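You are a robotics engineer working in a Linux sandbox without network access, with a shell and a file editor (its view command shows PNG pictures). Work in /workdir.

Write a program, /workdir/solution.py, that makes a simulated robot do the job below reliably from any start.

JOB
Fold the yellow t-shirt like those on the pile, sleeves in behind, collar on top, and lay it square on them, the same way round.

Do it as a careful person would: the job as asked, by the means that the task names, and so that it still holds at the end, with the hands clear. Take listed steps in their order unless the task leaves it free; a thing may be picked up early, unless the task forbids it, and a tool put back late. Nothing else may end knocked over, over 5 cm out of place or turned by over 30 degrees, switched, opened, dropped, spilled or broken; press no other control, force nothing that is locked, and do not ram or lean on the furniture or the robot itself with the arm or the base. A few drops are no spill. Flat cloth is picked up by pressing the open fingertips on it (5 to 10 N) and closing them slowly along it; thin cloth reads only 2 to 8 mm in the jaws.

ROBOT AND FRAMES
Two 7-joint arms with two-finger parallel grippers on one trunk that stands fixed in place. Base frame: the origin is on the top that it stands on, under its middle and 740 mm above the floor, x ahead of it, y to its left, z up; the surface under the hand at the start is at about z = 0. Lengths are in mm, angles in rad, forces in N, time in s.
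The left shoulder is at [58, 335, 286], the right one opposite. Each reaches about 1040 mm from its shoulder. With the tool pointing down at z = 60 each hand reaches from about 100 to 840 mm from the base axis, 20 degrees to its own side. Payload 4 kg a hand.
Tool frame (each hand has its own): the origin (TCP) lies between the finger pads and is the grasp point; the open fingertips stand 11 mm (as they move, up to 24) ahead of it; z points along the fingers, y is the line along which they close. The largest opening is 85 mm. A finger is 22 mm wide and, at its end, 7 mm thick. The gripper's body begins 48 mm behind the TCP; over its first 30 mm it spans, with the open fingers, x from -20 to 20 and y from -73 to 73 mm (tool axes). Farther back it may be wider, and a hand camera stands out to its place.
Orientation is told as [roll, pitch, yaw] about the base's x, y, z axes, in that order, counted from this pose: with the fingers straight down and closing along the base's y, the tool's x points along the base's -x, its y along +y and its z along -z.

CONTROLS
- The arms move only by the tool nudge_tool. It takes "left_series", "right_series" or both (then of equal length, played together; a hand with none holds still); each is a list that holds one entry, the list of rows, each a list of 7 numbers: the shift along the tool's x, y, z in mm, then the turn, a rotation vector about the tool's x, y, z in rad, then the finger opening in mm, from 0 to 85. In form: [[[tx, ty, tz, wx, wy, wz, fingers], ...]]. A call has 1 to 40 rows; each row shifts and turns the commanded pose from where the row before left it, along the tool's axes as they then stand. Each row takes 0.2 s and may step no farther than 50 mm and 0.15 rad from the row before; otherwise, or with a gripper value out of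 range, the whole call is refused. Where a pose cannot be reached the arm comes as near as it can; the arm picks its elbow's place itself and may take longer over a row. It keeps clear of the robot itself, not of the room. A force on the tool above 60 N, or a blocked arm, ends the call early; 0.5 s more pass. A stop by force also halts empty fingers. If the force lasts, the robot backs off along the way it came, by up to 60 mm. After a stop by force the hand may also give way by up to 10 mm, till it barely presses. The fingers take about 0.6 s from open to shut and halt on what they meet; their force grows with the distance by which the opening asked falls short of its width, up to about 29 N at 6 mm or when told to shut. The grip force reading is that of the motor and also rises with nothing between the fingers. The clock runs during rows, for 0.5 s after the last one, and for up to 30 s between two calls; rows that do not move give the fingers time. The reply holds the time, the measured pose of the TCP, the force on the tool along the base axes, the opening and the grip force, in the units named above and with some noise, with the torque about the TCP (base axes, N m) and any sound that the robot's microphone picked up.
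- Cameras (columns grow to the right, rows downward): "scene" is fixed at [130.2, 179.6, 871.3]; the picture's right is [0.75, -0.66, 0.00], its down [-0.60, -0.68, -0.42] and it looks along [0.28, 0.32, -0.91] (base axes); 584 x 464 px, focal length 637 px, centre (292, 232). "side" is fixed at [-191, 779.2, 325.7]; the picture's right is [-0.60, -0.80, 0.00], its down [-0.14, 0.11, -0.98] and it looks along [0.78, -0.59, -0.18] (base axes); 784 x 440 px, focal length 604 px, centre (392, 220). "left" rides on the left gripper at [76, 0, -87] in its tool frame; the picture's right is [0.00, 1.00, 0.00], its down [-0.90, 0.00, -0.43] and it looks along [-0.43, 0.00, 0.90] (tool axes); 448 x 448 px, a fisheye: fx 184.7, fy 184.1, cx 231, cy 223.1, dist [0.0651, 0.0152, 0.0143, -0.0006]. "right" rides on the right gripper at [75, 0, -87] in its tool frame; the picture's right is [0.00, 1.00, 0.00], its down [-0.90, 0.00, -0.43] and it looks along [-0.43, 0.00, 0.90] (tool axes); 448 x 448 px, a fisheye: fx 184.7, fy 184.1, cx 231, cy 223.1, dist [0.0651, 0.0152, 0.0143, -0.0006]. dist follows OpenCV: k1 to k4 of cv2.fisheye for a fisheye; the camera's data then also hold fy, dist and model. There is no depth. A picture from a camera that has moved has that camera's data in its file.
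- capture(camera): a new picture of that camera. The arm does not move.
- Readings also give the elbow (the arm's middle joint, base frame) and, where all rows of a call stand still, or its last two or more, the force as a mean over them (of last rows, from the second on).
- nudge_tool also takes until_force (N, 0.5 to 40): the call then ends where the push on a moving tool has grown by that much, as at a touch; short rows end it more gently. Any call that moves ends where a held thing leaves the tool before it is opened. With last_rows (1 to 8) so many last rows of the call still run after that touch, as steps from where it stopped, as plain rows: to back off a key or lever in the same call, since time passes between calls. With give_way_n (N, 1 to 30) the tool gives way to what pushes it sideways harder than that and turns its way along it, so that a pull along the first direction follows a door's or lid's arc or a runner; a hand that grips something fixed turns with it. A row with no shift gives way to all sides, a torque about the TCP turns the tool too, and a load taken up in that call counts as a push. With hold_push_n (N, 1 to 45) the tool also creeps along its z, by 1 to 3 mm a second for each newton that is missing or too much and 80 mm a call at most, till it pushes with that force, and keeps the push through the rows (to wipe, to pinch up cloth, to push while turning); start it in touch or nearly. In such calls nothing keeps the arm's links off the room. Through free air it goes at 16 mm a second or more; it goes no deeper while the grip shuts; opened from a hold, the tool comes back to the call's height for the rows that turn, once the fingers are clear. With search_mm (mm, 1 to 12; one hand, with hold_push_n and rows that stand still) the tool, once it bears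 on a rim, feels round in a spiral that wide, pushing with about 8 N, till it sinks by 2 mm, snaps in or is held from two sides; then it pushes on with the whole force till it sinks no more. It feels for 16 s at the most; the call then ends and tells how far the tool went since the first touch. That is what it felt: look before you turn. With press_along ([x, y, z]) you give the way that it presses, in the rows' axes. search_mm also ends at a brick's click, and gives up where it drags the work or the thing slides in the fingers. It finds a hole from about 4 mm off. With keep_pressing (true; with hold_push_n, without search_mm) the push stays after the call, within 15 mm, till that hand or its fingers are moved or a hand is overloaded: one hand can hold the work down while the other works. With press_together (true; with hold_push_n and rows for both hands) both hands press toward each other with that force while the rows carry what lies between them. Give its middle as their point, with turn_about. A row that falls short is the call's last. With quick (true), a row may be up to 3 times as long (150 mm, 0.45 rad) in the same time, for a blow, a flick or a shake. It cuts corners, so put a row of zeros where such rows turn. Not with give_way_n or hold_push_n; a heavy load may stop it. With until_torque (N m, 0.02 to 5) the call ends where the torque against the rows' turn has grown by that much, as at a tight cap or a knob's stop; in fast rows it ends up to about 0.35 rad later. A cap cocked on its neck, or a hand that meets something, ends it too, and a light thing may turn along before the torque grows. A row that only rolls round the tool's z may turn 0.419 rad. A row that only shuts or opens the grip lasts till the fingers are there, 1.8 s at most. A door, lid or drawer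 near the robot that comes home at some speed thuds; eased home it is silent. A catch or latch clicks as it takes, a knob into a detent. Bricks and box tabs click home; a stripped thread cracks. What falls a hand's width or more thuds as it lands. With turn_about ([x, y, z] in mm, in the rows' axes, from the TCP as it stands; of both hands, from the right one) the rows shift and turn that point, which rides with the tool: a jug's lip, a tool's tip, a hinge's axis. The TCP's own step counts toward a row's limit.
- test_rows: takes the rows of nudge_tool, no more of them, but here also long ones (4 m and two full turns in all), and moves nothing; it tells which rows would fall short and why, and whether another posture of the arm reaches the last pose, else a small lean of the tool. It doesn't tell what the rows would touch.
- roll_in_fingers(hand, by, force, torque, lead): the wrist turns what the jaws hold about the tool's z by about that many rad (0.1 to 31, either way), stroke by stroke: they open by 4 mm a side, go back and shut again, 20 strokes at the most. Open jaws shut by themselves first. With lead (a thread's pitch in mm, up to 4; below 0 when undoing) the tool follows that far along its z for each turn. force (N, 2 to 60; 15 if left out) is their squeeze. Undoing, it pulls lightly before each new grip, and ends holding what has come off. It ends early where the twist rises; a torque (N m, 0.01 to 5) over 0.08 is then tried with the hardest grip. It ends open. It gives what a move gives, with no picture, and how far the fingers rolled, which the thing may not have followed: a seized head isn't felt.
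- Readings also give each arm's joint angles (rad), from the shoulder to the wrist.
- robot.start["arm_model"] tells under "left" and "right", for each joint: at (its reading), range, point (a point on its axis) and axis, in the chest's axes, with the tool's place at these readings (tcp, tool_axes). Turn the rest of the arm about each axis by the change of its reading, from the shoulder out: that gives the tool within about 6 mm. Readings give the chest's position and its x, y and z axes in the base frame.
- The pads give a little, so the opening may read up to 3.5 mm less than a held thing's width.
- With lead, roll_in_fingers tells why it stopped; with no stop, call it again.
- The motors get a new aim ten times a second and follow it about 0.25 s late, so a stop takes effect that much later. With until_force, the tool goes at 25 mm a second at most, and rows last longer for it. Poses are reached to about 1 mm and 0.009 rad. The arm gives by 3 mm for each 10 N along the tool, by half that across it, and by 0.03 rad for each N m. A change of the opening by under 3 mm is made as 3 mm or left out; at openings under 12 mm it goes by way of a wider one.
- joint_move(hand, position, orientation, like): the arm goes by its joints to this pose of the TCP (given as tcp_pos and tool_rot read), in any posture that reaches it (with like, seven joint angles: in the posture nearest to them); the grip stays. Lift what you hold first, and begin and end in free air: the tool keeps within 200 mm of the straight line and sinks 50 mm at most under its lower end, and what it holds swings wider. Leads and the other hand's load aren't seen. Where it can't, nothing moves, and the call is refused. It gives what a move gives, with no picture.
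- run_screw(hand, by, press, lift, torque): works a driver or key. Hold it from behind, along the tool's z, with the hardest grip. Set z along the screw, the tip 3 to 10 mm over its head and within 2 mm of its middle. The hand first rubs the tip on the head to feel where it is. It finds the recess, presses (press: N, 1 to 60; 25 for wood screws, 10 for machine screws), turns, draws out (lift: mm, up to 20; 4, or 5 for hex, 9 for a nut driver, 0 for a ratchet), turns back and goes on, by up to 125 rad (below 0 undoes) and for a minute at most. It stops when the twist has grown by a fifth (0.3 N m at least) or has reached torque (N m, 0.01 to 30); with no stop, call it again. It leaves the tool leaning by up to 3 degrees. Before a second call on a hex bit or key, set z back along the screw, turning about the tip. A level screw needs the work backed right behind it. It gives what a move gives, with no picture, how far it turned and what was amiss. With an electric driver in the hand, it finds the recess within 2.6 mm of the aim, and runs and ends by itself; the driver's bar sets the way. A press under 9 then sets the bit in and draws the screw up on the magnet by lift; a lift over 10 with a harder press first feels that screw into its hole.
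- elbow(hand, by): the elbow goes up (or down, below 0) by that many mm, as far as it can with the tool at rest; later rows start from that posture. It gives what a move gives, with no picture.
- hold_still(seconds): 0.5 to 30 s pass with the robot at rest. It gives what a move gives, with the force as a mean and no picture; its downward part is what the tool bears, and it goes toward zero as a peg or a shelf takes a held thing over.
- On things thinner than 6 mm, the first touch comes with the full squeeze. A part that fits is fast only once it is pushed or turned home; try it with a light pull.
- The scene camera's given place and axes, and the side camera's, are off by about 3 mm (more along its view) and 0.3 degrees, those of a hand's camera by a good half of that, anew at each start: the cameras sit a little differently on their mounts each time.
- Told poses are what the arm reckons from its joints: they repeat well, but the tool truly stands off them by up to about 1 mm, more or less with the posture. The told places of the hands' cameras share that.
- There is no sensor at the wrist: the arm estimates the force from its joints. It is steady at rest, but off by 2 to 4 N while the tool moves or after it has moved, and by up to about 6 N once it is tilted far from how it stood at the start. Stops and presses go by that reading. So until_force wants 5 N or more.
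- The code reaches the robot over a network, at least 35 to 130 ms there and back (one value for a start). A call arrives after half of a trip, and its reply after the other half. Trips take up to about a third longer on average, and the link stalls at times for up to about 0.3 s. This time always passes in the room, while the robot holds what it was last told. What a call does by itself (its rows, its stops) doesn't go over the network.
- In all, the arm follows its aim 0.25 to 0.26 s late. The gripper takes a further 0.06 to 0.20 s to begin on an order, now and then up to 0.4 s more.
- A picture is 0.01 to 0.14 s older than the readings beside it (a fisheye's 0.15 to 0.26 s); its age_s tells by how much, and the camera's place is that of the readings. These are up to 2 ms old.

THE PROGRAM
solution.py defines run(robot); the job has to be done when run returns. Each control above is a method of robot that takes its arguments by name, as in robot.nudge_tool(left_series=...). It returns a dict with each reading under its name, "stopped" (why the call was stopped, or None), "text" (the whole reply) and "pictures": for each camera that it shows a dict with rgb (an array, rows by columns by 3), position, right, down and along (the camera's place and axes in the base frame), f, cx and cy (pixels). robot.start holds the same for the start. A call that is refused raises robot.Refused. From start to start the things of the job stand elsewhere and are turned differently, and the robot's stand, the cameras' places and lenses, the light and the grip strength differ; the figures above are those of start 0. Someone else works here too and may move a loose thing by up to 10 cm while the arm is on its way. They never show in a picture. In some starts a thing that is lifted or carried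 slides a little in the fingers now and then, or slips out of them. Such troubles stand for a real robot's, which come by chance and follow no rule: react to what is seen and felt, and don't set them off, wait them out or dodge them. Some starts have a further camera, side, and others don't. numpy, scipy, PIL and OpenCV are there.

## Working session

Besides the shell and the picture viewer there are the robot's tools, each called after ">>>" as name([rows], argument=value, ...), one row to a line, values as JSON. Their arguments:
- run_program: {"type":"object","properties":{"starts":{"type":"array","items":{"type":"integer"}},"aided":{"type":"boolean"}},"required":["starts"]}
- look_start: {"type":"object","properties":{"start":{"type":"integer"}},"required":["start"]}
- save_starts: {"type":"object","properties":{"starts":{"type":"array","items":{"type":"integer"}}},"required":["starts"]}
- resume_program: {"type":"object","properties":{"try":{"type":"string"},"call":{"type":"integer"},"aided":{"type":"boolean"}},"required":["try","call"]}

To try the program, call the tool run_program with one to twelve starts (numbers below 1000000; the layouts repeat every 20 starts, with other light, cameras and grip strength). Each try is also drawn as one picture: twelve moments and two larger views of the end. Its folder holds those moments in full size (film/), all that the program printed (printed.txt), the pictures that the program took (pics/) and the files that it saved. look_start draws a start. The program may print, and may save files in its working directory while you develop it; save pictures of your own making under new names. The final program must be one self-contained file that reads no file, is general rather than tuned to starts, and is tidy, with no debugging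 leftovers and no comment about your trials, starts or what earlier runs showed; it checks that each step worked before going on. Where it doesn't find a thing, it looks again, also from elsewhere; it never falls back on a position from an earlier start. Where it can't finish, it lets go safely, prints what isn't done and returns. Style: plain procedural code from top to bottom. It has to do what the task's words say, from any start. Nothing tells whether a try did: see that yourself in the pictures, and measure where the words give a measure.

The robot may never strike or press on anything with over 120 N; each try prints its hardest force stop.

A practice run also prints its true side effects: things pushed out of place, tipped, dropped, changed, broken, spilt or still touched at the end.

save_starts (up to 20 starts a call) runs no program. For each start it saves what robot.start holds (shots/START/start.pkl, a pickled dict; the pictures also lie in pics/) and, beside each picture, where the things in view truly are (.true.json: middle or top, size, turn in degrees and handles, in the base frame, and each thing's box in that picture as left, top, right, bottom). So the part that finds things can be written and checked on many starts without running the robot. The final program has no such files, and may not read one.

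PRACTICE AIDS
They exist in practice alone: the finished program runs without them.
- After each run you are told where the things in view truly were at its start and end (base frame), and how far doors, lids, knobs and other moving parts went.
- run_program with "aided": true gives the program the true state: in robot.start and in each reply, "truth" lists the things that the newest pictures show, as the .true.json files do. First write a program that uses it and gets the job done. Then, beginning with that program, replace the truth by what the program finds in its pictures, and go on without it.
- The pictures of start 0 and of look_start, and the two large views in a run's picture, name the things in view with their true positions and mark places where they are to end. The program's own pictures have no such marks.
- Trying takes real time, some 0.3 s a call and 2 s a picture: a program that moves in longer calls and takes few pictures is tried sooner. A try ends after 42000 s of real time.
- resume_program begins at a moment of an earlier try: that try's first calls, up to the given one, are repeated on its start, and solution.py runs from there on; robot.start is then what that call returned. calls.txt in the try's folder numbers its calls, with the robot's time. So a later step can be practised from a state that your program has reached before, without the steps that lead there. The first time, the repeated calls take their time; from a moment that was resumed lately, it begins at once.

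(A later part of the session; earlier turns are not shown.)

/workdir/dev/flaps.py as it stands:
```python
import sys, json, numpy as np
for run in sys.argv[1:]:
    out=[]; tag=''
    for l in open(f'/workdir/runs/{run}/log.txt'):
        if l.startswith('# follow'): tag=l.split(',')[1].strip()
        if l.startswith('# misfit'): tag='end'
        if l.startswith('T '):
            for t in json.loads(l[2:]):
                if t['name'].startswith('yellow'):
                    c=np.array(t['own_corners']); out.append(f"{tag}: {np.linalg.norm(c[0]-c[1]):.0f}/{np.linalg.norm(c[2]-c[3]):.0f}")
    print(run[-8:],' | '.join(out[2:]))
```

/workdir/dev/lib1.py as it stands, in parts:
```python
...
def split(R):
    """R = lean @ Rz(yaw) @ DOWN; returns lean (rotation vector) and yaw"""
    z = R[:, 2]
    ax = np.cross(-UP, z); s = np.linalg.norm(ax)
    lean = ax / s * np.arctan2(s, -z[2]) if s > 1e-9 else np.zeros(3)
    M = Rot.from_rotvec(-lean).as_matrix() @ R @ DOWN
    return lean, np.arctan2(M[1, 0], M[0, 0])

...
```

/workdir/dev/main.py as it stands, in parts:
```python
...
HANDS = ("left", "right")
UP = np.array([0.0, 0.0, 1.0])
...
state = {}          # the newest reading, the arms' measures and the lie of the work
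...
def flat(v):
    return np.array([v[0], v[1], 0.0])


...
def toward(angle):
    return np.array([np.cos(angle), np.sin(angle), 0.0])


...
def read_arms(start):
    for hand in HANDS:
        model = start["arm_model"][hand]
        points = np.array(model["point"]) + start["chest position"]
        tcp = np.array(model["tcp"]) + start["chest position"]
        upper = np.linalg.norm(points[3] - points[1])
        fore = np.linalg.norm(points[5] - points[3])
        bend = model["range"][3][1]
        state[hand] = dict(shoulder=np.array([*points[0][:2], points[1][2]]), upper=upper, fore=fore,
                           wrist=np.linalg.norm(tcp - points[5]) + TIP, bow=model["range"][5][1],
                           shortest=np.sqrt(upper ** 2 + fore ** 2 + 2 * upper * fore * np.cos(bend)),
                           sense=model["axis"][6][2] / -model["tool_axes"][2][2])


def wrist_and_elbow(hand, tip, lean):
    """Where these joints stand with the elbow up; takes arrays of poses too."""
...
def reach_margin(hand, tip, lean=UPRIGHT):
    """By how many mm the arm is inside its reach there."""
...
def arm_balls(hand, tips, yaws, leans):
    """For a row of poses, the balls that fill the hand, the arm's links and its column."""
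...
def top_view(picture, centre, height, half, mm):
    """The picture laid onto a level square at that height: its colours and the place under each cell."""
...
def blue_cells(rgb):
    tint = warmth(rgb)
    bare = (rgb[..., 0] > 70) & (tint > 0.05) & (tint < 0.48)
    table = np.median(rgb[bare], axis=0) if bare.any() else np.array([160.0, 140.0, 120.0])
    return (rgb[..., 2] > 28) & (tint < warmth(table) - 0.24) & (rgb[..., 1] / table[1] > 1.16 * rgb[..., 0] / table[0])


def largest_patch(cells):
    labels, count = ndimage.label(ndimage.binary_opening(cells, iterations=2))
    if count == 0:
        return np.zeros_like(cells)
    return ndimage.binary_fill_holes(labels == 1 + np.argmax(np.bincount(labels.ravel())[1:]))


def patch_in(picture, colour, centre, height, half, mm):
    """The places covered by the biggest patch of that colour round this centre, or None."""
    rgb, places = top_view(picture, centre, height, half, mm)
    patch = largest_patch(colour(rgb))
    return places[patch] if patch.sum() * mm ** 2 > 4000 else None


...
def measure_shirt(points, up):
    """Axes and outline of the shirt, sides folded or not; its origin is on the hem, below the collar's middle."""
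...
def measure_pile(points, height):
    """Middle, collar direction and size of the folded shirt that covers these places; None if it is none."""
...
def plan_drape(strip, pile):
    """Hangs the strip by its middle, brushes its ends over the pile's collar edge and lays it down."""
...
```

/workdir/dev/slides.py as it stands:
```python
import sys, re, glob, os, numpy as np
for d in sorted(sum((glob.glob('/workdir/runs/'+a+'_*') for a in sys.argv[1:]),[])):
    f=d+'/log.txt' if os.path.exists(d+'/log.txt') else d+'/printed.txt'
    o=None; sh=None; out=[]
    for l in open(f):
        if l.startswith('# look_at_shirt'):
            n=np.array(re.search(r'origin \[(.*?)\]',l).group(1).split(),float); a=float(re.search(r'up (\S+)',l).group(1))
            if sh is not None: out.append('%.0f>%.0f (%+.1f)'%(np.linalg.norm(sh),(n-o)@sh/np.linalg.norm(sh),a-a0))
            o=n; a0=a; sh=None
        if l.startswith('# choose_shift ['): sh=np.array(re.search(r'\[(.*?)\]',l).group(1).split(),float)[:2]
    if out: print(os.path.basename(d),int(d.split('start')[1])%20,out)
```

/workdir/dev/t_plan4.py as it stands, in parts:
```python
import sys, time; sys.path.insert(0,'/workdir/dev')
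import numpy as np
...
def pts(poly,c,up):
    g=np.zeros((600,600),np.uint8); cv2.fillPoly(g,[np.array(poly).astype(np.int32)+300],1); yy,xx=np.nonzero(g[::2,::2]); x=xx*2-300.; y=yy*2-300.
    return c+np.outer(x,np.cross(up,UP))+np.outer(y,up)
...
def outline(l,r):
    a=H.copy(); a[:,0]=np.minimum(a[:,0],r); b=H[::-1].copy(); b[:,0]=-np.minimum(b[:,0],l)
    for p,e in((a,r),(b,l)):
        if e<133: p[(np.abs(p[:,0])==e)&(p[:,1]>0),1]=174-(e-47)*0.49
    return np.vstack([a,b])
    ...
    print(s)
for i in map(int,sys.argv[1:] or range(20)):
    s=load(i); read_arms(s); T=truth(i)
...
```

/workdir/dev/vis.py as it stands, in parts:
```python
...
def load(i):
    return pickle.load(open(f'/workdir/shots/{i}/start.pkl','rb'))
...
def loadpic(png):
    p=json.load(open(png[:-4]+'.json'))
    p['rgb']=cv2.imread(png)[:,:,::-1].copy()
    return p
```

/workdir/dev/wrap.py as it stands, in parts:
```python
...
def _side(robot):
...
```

```bash
cd /workdir; for n in 126 132 139; do echo == $n; grep '^#' runs/014_start$n/log.txt | cut -c3-130 | tail -n +3 | grep -v 'has_moved False\|choose_shift None' | head -22; done; python3 dev/true_outline.py f.png 014_start{123,127,125,124,120,130,134,129} | cut -c1-150; python3 dev/flaps.py 014_start{123,127,124,120,130,134,129} | cut -c1-80; python3 dev/slides.py 014 | cut -c1-60 | tr '\n' ' '; grep '!!' runs/014_start*/log.txt | cut -c10-200 | head
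```

```text
== 126
look_at_pile middle [244.  -4.] dir -247.4 size 166 178 top 37
look_at_shirt origin [ 592. -165.] up -132.2 len 350 L [133. 133. 157.] R [133. 134. 154.] max 213 214
take_hold (True, [4.9, 4.3])
follow (True, 5, [4.3, 4.3])
follow (True, 11, [4.3, 4.3])
look_at_shirt origin [ 478. -117.] up -117.5 len 350 L [131. 134. 158.] R [60. 63. 59.] max 214 63
take_hold (True, [4.1, 3.5])
follow (True, 5, [4.1, 3.5])
follow (True, 11, [4.1, 3.5])
look_at_shirt origin [ 500. -131.] up -117.5 len 348 L [70. 70. 72.] R [74. 74. 73.] max 72 75
look_at_pile middle [244.  -4.] dir -247.1 size 166 179 top 37
take_hold (True, [8.4, 8.4])
follow (True, 2, [7.6, 7.6])
follow (True, 10, [7.3, 7.3])
follow (True, 17, [7.3, 7.3])
misfit [  4.   1. -24.   3.]
== 132
look_at_pile middle [179. 109.] dir -166.6 size 167 178 top 38
look_at_shirt origin [306. 581.] up -55.3 len 347 L [130. 131. 152.] R [132. 132. 152.] max 210 211
choose_shift [  96. -128.    0.]
look_at_shirt origin [400. 453.] up -55.2 len 346 L [131. 131. 151.] R [130. 130. 149.] max 211 208
take_hold (True, [5.6, 4.8])
follow (True, 3, [3.2, 4.4])
slip made
look_at_shirt origin [366. 452.] up -50.4 len 344 L [114.  95. 143.] R [64. 53. 71.] max 159 87
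take_hold (False, [27.6, 27.6])
look_at_shirt origin [365. 451.] up -50.2 len 343 L [116.  97. 144.] R [63. 53. 71.] max 160 87
take_hold (False, [28.3, 27.6])
look_at_shirt origin [365. 451.] up -50.2 len 343 L [115.  96. 146.] R [63. 53. 72.] max 160 87
take_hold (False, [27.6, 28.3])
look_at_shirt origin [364. 450.] up -50.2 len 344 L [117.  97. 144.] R [62. 52. 70.] max 160 86
take_hold (False, [28.3, 27.6])
look_at_shirt origin [364. 450.] up -50.2 len 344 L [117.  98. 144.] R [62. 52. 70.] max 160 86
take_hold (False, [28.3, 27.6])
look_at_shirt origin [365. 450.] up -50.1 len 343 L [116.  96. 146.] R [64. 53. 72.] max 159 87
take_hold (False, [28.3, 27.6])
look_at_shirt origin [364. 450.] up -50.1 len 344 L [116.  97. 145.] R [62. 52. 71.] max 159 86
take_hold (False, [27.9, 28.3])
look_at_shirt origin [364. 450.] up -50.2 len 344 L [116.  97. 144.] R [62. 52. 70.] max 160 86
== 139
look_at_pile middle [198. 167.] dir -118.6 size 166 179 top 39
look_at_shirt origin [303. 572.] up -43.3 len 349 L [131. 131. 150.] R [132. 133. 153.] max 211 212
choose_shift [ 24. -88.   0.]
look_at_shirt origin [327. 484.] up -42.8 len 348 L [132. 132. 151.] R [130. 130. 150.] max 211 210
take_hold (True, [4.4, 4.4])
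follow (True, 5, [4.4, 3.9])
follow (True, 11, [4.4, 3.9])
look_at_shirt origin [319. 423.] up -62.9 len 349 L [132. 133. 154.] R [59. 61. 58.] max 213 61
take_hold (True, [4.8, 3.9])
follow (True, 3, [2.8, 3.9])
slip made
look_at_shirt origin [279. 381.] up -68.7 len 339 L [114. 119. 171.] R [-20. -17. -35.] max 181 -17
take_hold (True, [6.9, 2.8])
follow (True, 5, [6.9, 2.8])
follow (True, 11, [6.4, 2.8])
look_at_shirt origin [350. 410.] up -74.7 len 337 L [32. 30. 51.] R [92. 84. 73.] max 55 98
take_hold (False, [28.1, 27.6])
start123 shirt L [67 72 74 81 83] R [74 83 90 94 92] | L+2 R+13 T+2 B+3 177x183 top 75 mid [4, -7] neck [3, 82] own [[-33, 68], [63, 64], [-16, 44], [
start127 shirt L [68 74 80 82 75] R [73 74 76 78 76] | L+3 R-4 T+12 B-4 162x186 top 72 mid [3, -7] neck [8, 86] own [[-57, 59], [24, 66], [-15, 38], [
start125 pile1 L [ 72  80  89 100  90] R [76 75 78 80 82] | L+19 R+2 T-2 B+9 183x186 top 76 mid [1, -15] neck [11, 75] own [[-69, 57], [35, 58], [-7, 
start124 slip4 L [77 81 88 93 94] R [68 70 74 78 80] | L+13 R-1 T+11 B-0 174x188 top 73 mid [-3, -4] neck [-8, 86] own [[-46, 65], [47, 76], [-34, 50]
start120 inset38 L [68 78 85 94 74] R [77 78 80 81 81] | L+14 R-0 T+1 B+6 177x184 top 72 mid [4, -11] neck [17, 79] own [[-73, 59], [26, 71], [-11, 25
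start130 inset38 L [67 78 89 95 87] R [82 82 84 83 83] | L+14 R+3 T+4 B+0 179x182 top 78 mid [-1, -9] neck [7, 79] own [[-74, 59], [22, 61], [-4, 26],
start134 inset38 L [71 77 78 84 84] R [64 69 80 85 87] | L+3 R+5 T+15 B-10 171x183 top 74 mid [2, -3] neck [6, 86] own [[-42, 81], [46, 74], [-17, 56]
start129 inset38 L [74 79 88 94 84] R [69 76 80 84 81] | L+12 R+3 T-3 B+4 178x179 top 79 mid [-3, -13] neck [-5, 74] own [[-36, 56], [25, 69], [-32, 2
start123 5: 86/99 | 11: 33/94 | 2: 28/94 | 10: 82/40 | 17: 96/49 | end: 96/48 | 
start127 5: 99/102 | 11: 49/104 | 2: 48/104 | 10: 58/58 | 17: 79/57 | end: 81/57
start124 5: 100/89 | 11: 47/89 | 2: 45/90 | 10: 83/55 | 17: 94/51 | end: 94/50 |
start120 5: 108/113 | 11: 51/100 | 2: 56/101 | 10: 75/60 | 17: 99/53 | end: 100/
start130 5: 94/81 | 11: 61/78 | 2: 66/81 | 10: 88/29 | 17: 97/24 | end: 97/24 | 
start134 5: 91/93 | 11: 40/96 | 2: 45/95 | 10: 70/75 | 17: 89/70 | end: 89/71 | 
start129 5: 113/105 | 11: 39/98 | 2: 43/99 | 10: 55/51 | 17: 64/49 | end: 64/49 
014_start120 0 ['88>86 (-0.6)'] 014_start123 3 ['80>77 (+0.0)'] 014_start125 5 ['48>47 (+0.2)'] 014_start127 7 ['180>178 (-0.1)'] 014_start129 9 ['193>194 (+0.7)'] 014_start130 10 ['75>75 (+0.6)'] 014_start132 12 ['160>159 (+0.1)'] 014_start134 14 ['216>214 (+0.2)'] 014_start136 16 ['187>186 (+0.3)'] 014_start139 19 ['91>91 (+0.5)'] start123/log.txt:    !! [170] the right upper arm leant on something, up to 93 N
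start123/log.txt:    !! [170] stopped in row 8 (right hand): the arm was blocked (upper arm on the other arm); the commanded pose is now the measured one
start123/log.txt:    !! [170] the right upper arm leant on something, up to 59 N
start123/log.txt:    !! [170] stopped in row 1 (right hand): the arm was blocked (upper arm on the other arm); the commanded pose is now the measured one
start127/log.txt:    !! [220] right hand out of reach, approached as far as the arm can: row 6 (row 6: the arm would meet the robot's body; short by 8.0 mm and 0.017 rad)
start127/log.txt:    !! [222] right hand out of reach, approached as far as the arm can: row 1 (row 1: the arm would meet the robot's body; short by 38.0 mm and 0.087 rad)
start129/log.txt:    !! [28] stopped in row 2 (left hand): the held thing left the tool; the commanded pose is now the measured one
start130/log.txt:    !! [170] right hand out of reach, approached as far as the arm can: row 2 (row 2: the arm would meet the robot's body; short by 26.0 mm and 0.035 rad)
start132/log.txt:    !! [73] right hand out of reach, approached as far as the arm can: row 2 (row 2: joint 4 at its end (1 is at the shoulder); short by 17.0 mm and 0.035 rad)
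start132/log.txt:    !! [75] right hand out of reach, approached as far as the arm can: row 2 (row 2: joint 4 at its end (1 is at the shoulder); short by 29.0 mm and 0.035 rad)
```

View /workdir/pics/f.png

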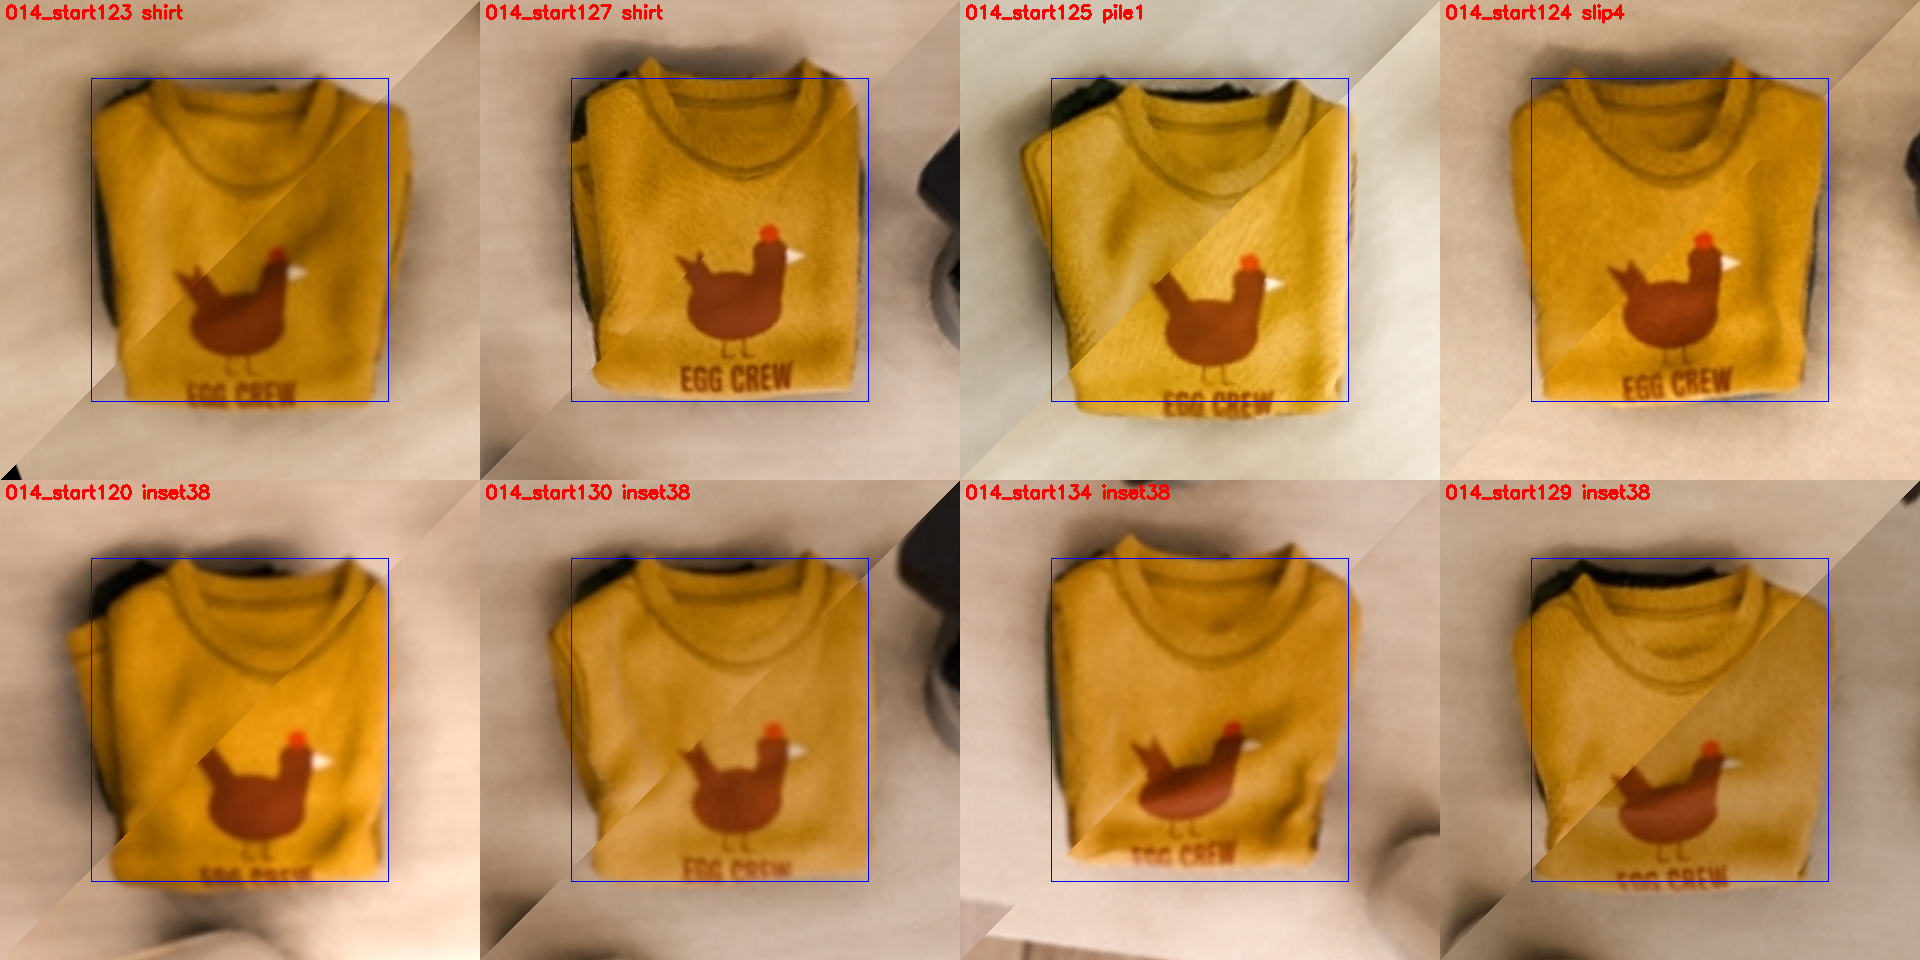

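```bash
cd /workdir && grep -v '^T ' runs/014_start123/log.txt | awk -F'[][]' '($2>140 && $2<182) || /!!/' | sed 's/ real [0-9]*//; s/ Fz[^ ]*//g' | cut -c1-190; cd runs/014_start126/pics && ls | tail -32 | grep png | tr '\n' ' '
```

```text
[148.5] move<park<take_hold | l [343, 48, 201] y-0.79 l0.00 w85.1 q137=0.7,-0.1,-0.0 | r [342, -614, 201] y-0.78 l0.01 w84.8 q137=-0.9,-0.2,-0.1
[150.6] move<take_hold<lay_on_pile | l [343, 47, 200] y-0.79 l0.00 w85.1 q137=0.7,-0.1,-0.0 | r [402, -376, 101] y-0.35 l0.32 w44.5 q137=-0.5,-0.4,-0.3
[154.1] move<take_hold<lay_on_pile | l [328, -348, 100] y-0.34 l0.31 w43.9 q137=1.3,0.1,-1.0 | r [402, -376, 100] y-0.35 l0.32 w44.5 q137=-0.5,-0.4,-0.3
[155.8] move<take_hold<lay_on_pile | l [324, -349, 50] y-0.34 l0.31 w43.9 q137=1.4,0.2,-1.0 | r [400, -376, 51] y-0.34 l0.33 w44.5 q137=-0.4,-0.3,-0.3
[157.0] move<take_hold<lay_on_pile | l [326, -349, 8] y-0.35 l0.31 w43.9 q137=1.4,0.2,-1.0 | r [400, -376, 8] y-0.34 l0.34 w44.5 q137=-0.4,-0.3,-0.4
[166.5] take_hold<lay_on_pile<do_job | l [328, -351, 7] y-0.35 l0.32 w6.5 q137=1.4,0.2,-1.0 | r [400, -375, 7] y-0.34 l0.33 w7.6 q137=-0.4,-0.3,-0.4
[167.5] move<follow<lay_on_pile | l [325, -347, 34] y-0.34 l0.32 w6.5 q137=1.4,0.1,-1.0 | r [400, -375, 36] y-0.35 l0.31 w7.6 q137=-0.4,-0.3,-0.3
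[169.6] move<follow<lay_on_pile | l [396, -310, 203] y-0.25 l0.57 w6.5 q137=1.4,0.3,-1.1 | r [425, -373, 209] y-0.39 l0.34 w7.6 q137=-0.2,-0.3,-0.6
    !! [170] the right upper arm leant on something, up to 93 N
    !! [170] stopped in row 8 (right hand): the arm was blocked (upper arm on the other arm); the commanded pose is now the measured one
[170.2] move<follow<lay_on_pile | l [402, -311, 209] y-0.25 l0.59 w6.5 q137=1.4,0.3,-1.1 | r [427, -371, 207] y-0.38 l0.34 w7.6 q137=-0.2,-0.3,-0.6
    !! [170] the right upper arm leant on something, up to 59 N
    !! [170] stopped in row 1 (right hand): the arm was blocked (upper arm on the other arm); the commanded pose is now the measured one
[172.2] move<follow<lay_on_pile | l [277, -231, 213] y-0.67 l0.33 w5.9 q137=1.4,0.1,-0.7 | r [338, -282, 213] y-0.67 l0.32 w7.6 q137=-0.3,-0.3,-0.7
[173.4] move<follow<lay_on_pile | l [255, -174, 213] y-0.84 l0.32 w5.9 q137=1.3,0.0,-0.6 | r [308, -235, 214] y-0.84 l0.33 w7.6 q137=-0.2,-0.3,-0.9
[174.7] move<follow<lay_on_pile | l [232, -118, 214] y-1.01 l0.32 w5.9 q137=1.2,-0.0,-0.4 | r [275, -185, 213] y-1.01 l0.33 w7.6 q137=-0.1,-0.4,-1.1
[175.8] move<follow<lay_on_pile | l [211, -62, 214] y-1.17 l0.32 w5.9 q137=1.1,-0.1,-0.1 | r [241, -136, 213] y-1.17 l0.33 w7.2 q137=-0.1,-0.4,-1.3
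[176.9] move<follow<lay_on_pile | l [144, -90, 214] y-1.17 l0.32 w5.9 q137=1.3,-0.2,-0.4 | r [176, -163, 213] y-1.17 l0.34 w7.2 q137=-0.1,-0.4,-1.2
[181.2] move<follow<lay_on_pile | l [319, -19, 50] y-1.17 l0.39 w5.9 q137=0.3,-0.5,0.6 | r [349, -91, 49] y-1.18 l0.49 w8.5 q137=0.2,-0.3,-1.6
071_left.png 078_scene.png 079_left.png 080_right.png 086_side.png 089_side.png 091_side.png 092_scene.png 093_left.png 094_right.png 102_left.png 103_side.png 107_left.png 110_left.png 113_left.png 114_scene.png 
```

```bash
cd /workdir && grep '^# look_at' runs/014_start123/log.txt | tail -3 | cut -c1-130; cat > dev/t_replay.py <<'EOF'
import sys, re; sys.path.insert(0,'/workdir/dev')
src=open('/workdir/dev/t_plan4.py').read()
exec(src[:src.index('for i in map')])
def replay(run):
    n=int(run.split('start')[1]); s=load(n%20); read_arms(s)
    import os
    f=f'/workdir/runs/{run}/log.txt'; log=open(f if os.path.exists(f) else f'/workdir/runs/{run}/printed.txt').read()
    m=re.findall(r'# look_at_shirt origin \[(.*?)\] up (\S+)',log)[-1]; o=flat(np.array(m[0].split(),float)); up=toward(np.radians(float(m[1])))
    m=re.findall(r'# look_at_pile middle \[(.*?)\] dir (\S+)',log)[-1]; pu=toward(np.radians(float(m[1])+90))
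    pile=dict(middle=flat(np.array(m[0].split(),float)),up=pu,right=np.cross(pu,UP),width=166,length=178,top=39)
    state["near"], state["far"] = HANDS if o[1] > 0 else HANDS[::-1]
    return measure_shirt(pts(outline(73,73),o+178*up,up),up),pile
def gaps(st):
    T={h:[np.array(c) for c in zip(*st[h])] for h in HANDS}; B=[arm_balls(h,*T[h]) for h in HANDS]
    g=lambda a,b:(np.linalg.norm(a[:,None,:,:3]-b[None,:,:,:3],axis=-1)-a[:,None,:,3]-b[None,:,:,3]).min((0,1))
    return np.minimum(np.minimum(g(B[0][1],B[1][1]),g(B[0][0],B[1][1])),g(B[1][0],B[0][1]))
if __name__=='__main__':
  for run in sys.argv[1:]:
    strip,pile=replay(run); st=plan_drape(strip,pile); G=gaps(st)
    for k in range(1,8): print(k,*[f'{h[0]} {st[h][k][0].round()} lean {st[h][k][2][:2].round(2)} reach {reach_margin(h,st[h][k][0],st[h][k][2]):.0f} wrist {wrist_and_elbow(h,st[h][k][0],st[h][k][2])[0].round()}' for h in HANDS],'gap',G[k].round())
EOF
python3 dev/t_replay.py 014_start123; ls runs/014_start123/film; python3 - <<'EOF'
import cv2,glob,numpy as np
fs=sorted(glob.glob('/workdir/runs/014_start123/pics/*_side.png'))
ims=[cv2.imread(f) for f in fs[-4:-2]]
cv2.imwrite('/workdir/pics/m.png',np.hstack(ims))
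EOF
```

```text
# look_at_shirt origin [ 394. -200.] up -108.4 len 348 L [133. 134. 157.] R [67. 67. 63.] max 213 67
# look_at_shirt origin [ 424. -209.] up -109.6 len 348 L [64. 66. 69.] R [76. 78. 79.] max 69 80
# look_at_pile middle [271. -80.] dir -247.2 size 166 178 top 30
1 l [ 330. -353.    0.] lean [-0.28  0.11] reach 63 wrist [ 239. -317.  319.] r [ 405. -380.    0.] lean [ 0.33 -0.12] reach 220 wrist [ 514. -420.  313.] gap 18.0
2 l [ 330. -353.   40.] lean [-0.25  0.17] reach 77 wrist [ 248. -297.  358.] r [ 405. -380.   40.] lean [ 0.31 -0.15] reach 213 wrist [ 508. -428.  354.] gap 20.0
3 l [ 330. -353.  110.] lean [-0.23  0.2 ] reach 73 wrist [ 253. -287.  428.] r [ 405. -380.  110.] lean [ 0.3  -0.14] reach 180 wrist [ 505. -427.  425.] gap 20.0
4 l [ 330. -353.  224.] lean [-0.22  0.25] reach 53 wrist [ 257. -272.  539.] r [ 405. -380.  224.] lean [ 0.31 -0.11] reach 116 wrist [ 506. -415.  539.] gap 20.0
5 l [ 304. -294.  224.] lean [-0.27  0.17] reach 92 wrist [ 216. -240.  541.] r [ 374. -333.  224.] lean [ 0.32 -0.12] reach 124 wrist [ 478. -373.  538.] gap 24.0
6 l [ 280. -235.  224.] lean [-0.26  0.18] reach 153 wrist [ 195. -176.  541.] r [ 342. -285.  224.] lean [ 0.28 -0.18] reach 139 wrist [ 435. -344.  538.] gap 78.0
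7 l [ 256. -176.  224.] lean [-0.22  0.22] reach 218 wrist [ 183. -103.  541.] r [ 309. -236.  224.] lean [ 0.24 -0.23] reach 155 wrist [ 388. -313.  538.] gap 140.0
00_0s.png
01_7s.png
02_31s.png
03_40s.png
04_62s.png
05_79s.png
06_95s.png
07_119s.png
08_149s.png
09_167s.png
10_192s.png
11_204s.png
```

```bash
cd /workdir && cat > dev/t_gaps.py <<'EOF'
import sys; sys.path.insert(0,'/workdir/dev')
__name__='x'
exec(open('/workdir/dev/t_replay.py').read())
for run in sys.argv[1:]:
    strip,pile=replay(run); st=plan_drape(strip,pile); G=gaps(st); far=state['far']; near=state['near']
    d=np.linalg.norm(flat(st[far][1][0]+st[near][1][0])/2-flat(state[near]['shoulder']))
    print(int(run.split('start')[1])%20,'pinch dist %.0f'%d,'gap start %.0f carry %.0f pile %.0f'%(G[:5].min(),G[5:11].min(),G[11:].min()),'max lean',*['%.2f'%max(np.linalg.norm(p[2]) for p in st[h]) for h in (near,far)],'reach',*['%.0f'%min(reach_margin(h,p[0],p[2]) for p in st[h]) for h in (near,far)])
EOF
python3 dev/t_gaps.py 013_start100 012_start41 012_start42 014_start123 014_start124 014_start125 014_start126 014_start127 011_start28 014_start129 014_start130 011_start31 012_start52 013_start113 014_start134 013_start115 014_start136 011_start37 012_start58 013_start119; sed -n 95,104p runs/014_start123/calls.txt | tr '\n' ';'
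```

```text
0 pinch dist 359 gap start 33 carry 55 pile 20 max lean 0.65 0.23 reach 15 60
1 pinch dist 374 gap start 78 carry 114 pile 96 max lean 0.49 0.35 reach 14 112
2 pinch dist 374 gap start 53 carry 99 pile 115 max lean 0.47 0.35 reach 14 95
3 pinch dist 310 gap start 18 carry 24 pile 155 max lean 0.49 0.36 reach 26 53
4 pinch dist 368 gap start 72 carry 89 pile 110 max lean 0.48 0.35 reach 29 15
5 pinch dist 370 gap start 56 carry 65 pile 20 max lean 0.47 0.38 reach 15 93
6 pinch dist 366 gap start 57 carry 109 pile 152 max lean 0.50 0.36 reach 42 49
7 pinch dist 373 gap start 55 carry 88 pile 104 max lean 0.53 0.25 reach 15 79
8 pinch dist 383 gap start 60 carry 66 pile 36 max lean 0.46 0.39 reach 15 97
9 pinch dist 386 gap start 79 carry 105 pile 59 max lean 0.58 0.26 reach 15 99
10 pinch dist 367 gap start 54 carry 79 pile 82 max lean 0.64 0.24 reach 15 79
11 pinch dist 366 gap start 50 carry 103 pile 144 max lean 0.53 0.62 reach 99 15
12 pinch dist 384 gap start 62 carry 75 pile 39 max lean 0.52 0.31 reach 16 97
13 pinch dist 379 gap start 75 carry 112 pile 153 max lean 0.57 0.31 reach 106 15
14 pinch dist 373 gap start 68 carry 116 pile 131 max lean 0.36 0.66 reach 106 14
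15 pinch dist 363 gap start 56 carry 97 pile 155 max lean 0.49 0.36 reach 49 15
16 pinch dist 383 gap start 81 carry 117 pile 103 max lean 0.55 0.33 reach 14 114
17 pinch dist 353 gap start 31 carry 95 pile 115 max lean 0.23 0.42 reach 15 48
18 pinch dist 384 gap start 84 carry 94 pile 99 max lean 0.50 0.36 reach 111 16
19 pinch dist 356 gap start 41 carry 76 pile 59 max lean 0.50 0.30 reach 14 74
95 177.0 s capture;96 181.2 s nudge_tool;97 181.2 s capture;98 181.2 s capture;99 181.3 s capture;100 181.3 s capture;101 185.4 s nudge_tool;102 186.6 s nudge_tool;103 190.3 s nudge_tool;104 192.1 s nudge_tool;
```

```bash
cd /workdir && python3 - <<'EOF'
import sys; sys.path.insert(0,'dev')
from main import *
from vis import loadpic, ortho
import glob
d='runs/014_start126/pics/'
p0=sorted(f for f in glob.glob(d+'*_left.png') if int(f.split('/')[-1][:3])<72)[-1]
pile=measure_pile(patch_in(loadpic(p0),blue_cells,np.array([244.,-4,0]),29,220,1.0),29)
for k in ('points','middle'): pile[k]=pile[k]-60*pile['up']
outline=cKDTree(pile['points'][::3]); ims=[]
for f in ('092_scene','093_left','094_right','102_left'):
    pic=loadpic(d+f+'.png'); rgb,places=top_view(pic,pile['points'].mean(0),29,300,3.0); c=blue_cells(rgb); patch=largest_patch(c); pts=places[patch]
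    slant=np.linalg.norm(pts-flat(pic['position']),axis=1)/pic['position'][2]
    print(f,c.sum()*9,patch.sum()*9,np.sum(outline.query(pts)[0]>12+14*slant) if len(pts) else 0)
    ims.append(cv2.resize(pic['rgb'][:,:,::-1],(320,300)))
cv2.imwrite('pics/m.png',np.hstack(ims))
EOF
```

```text
092_scene 1197 1152 128
093_left 2358 2232 248
094_right 225 0 0
102_left 6048 5994 643
```

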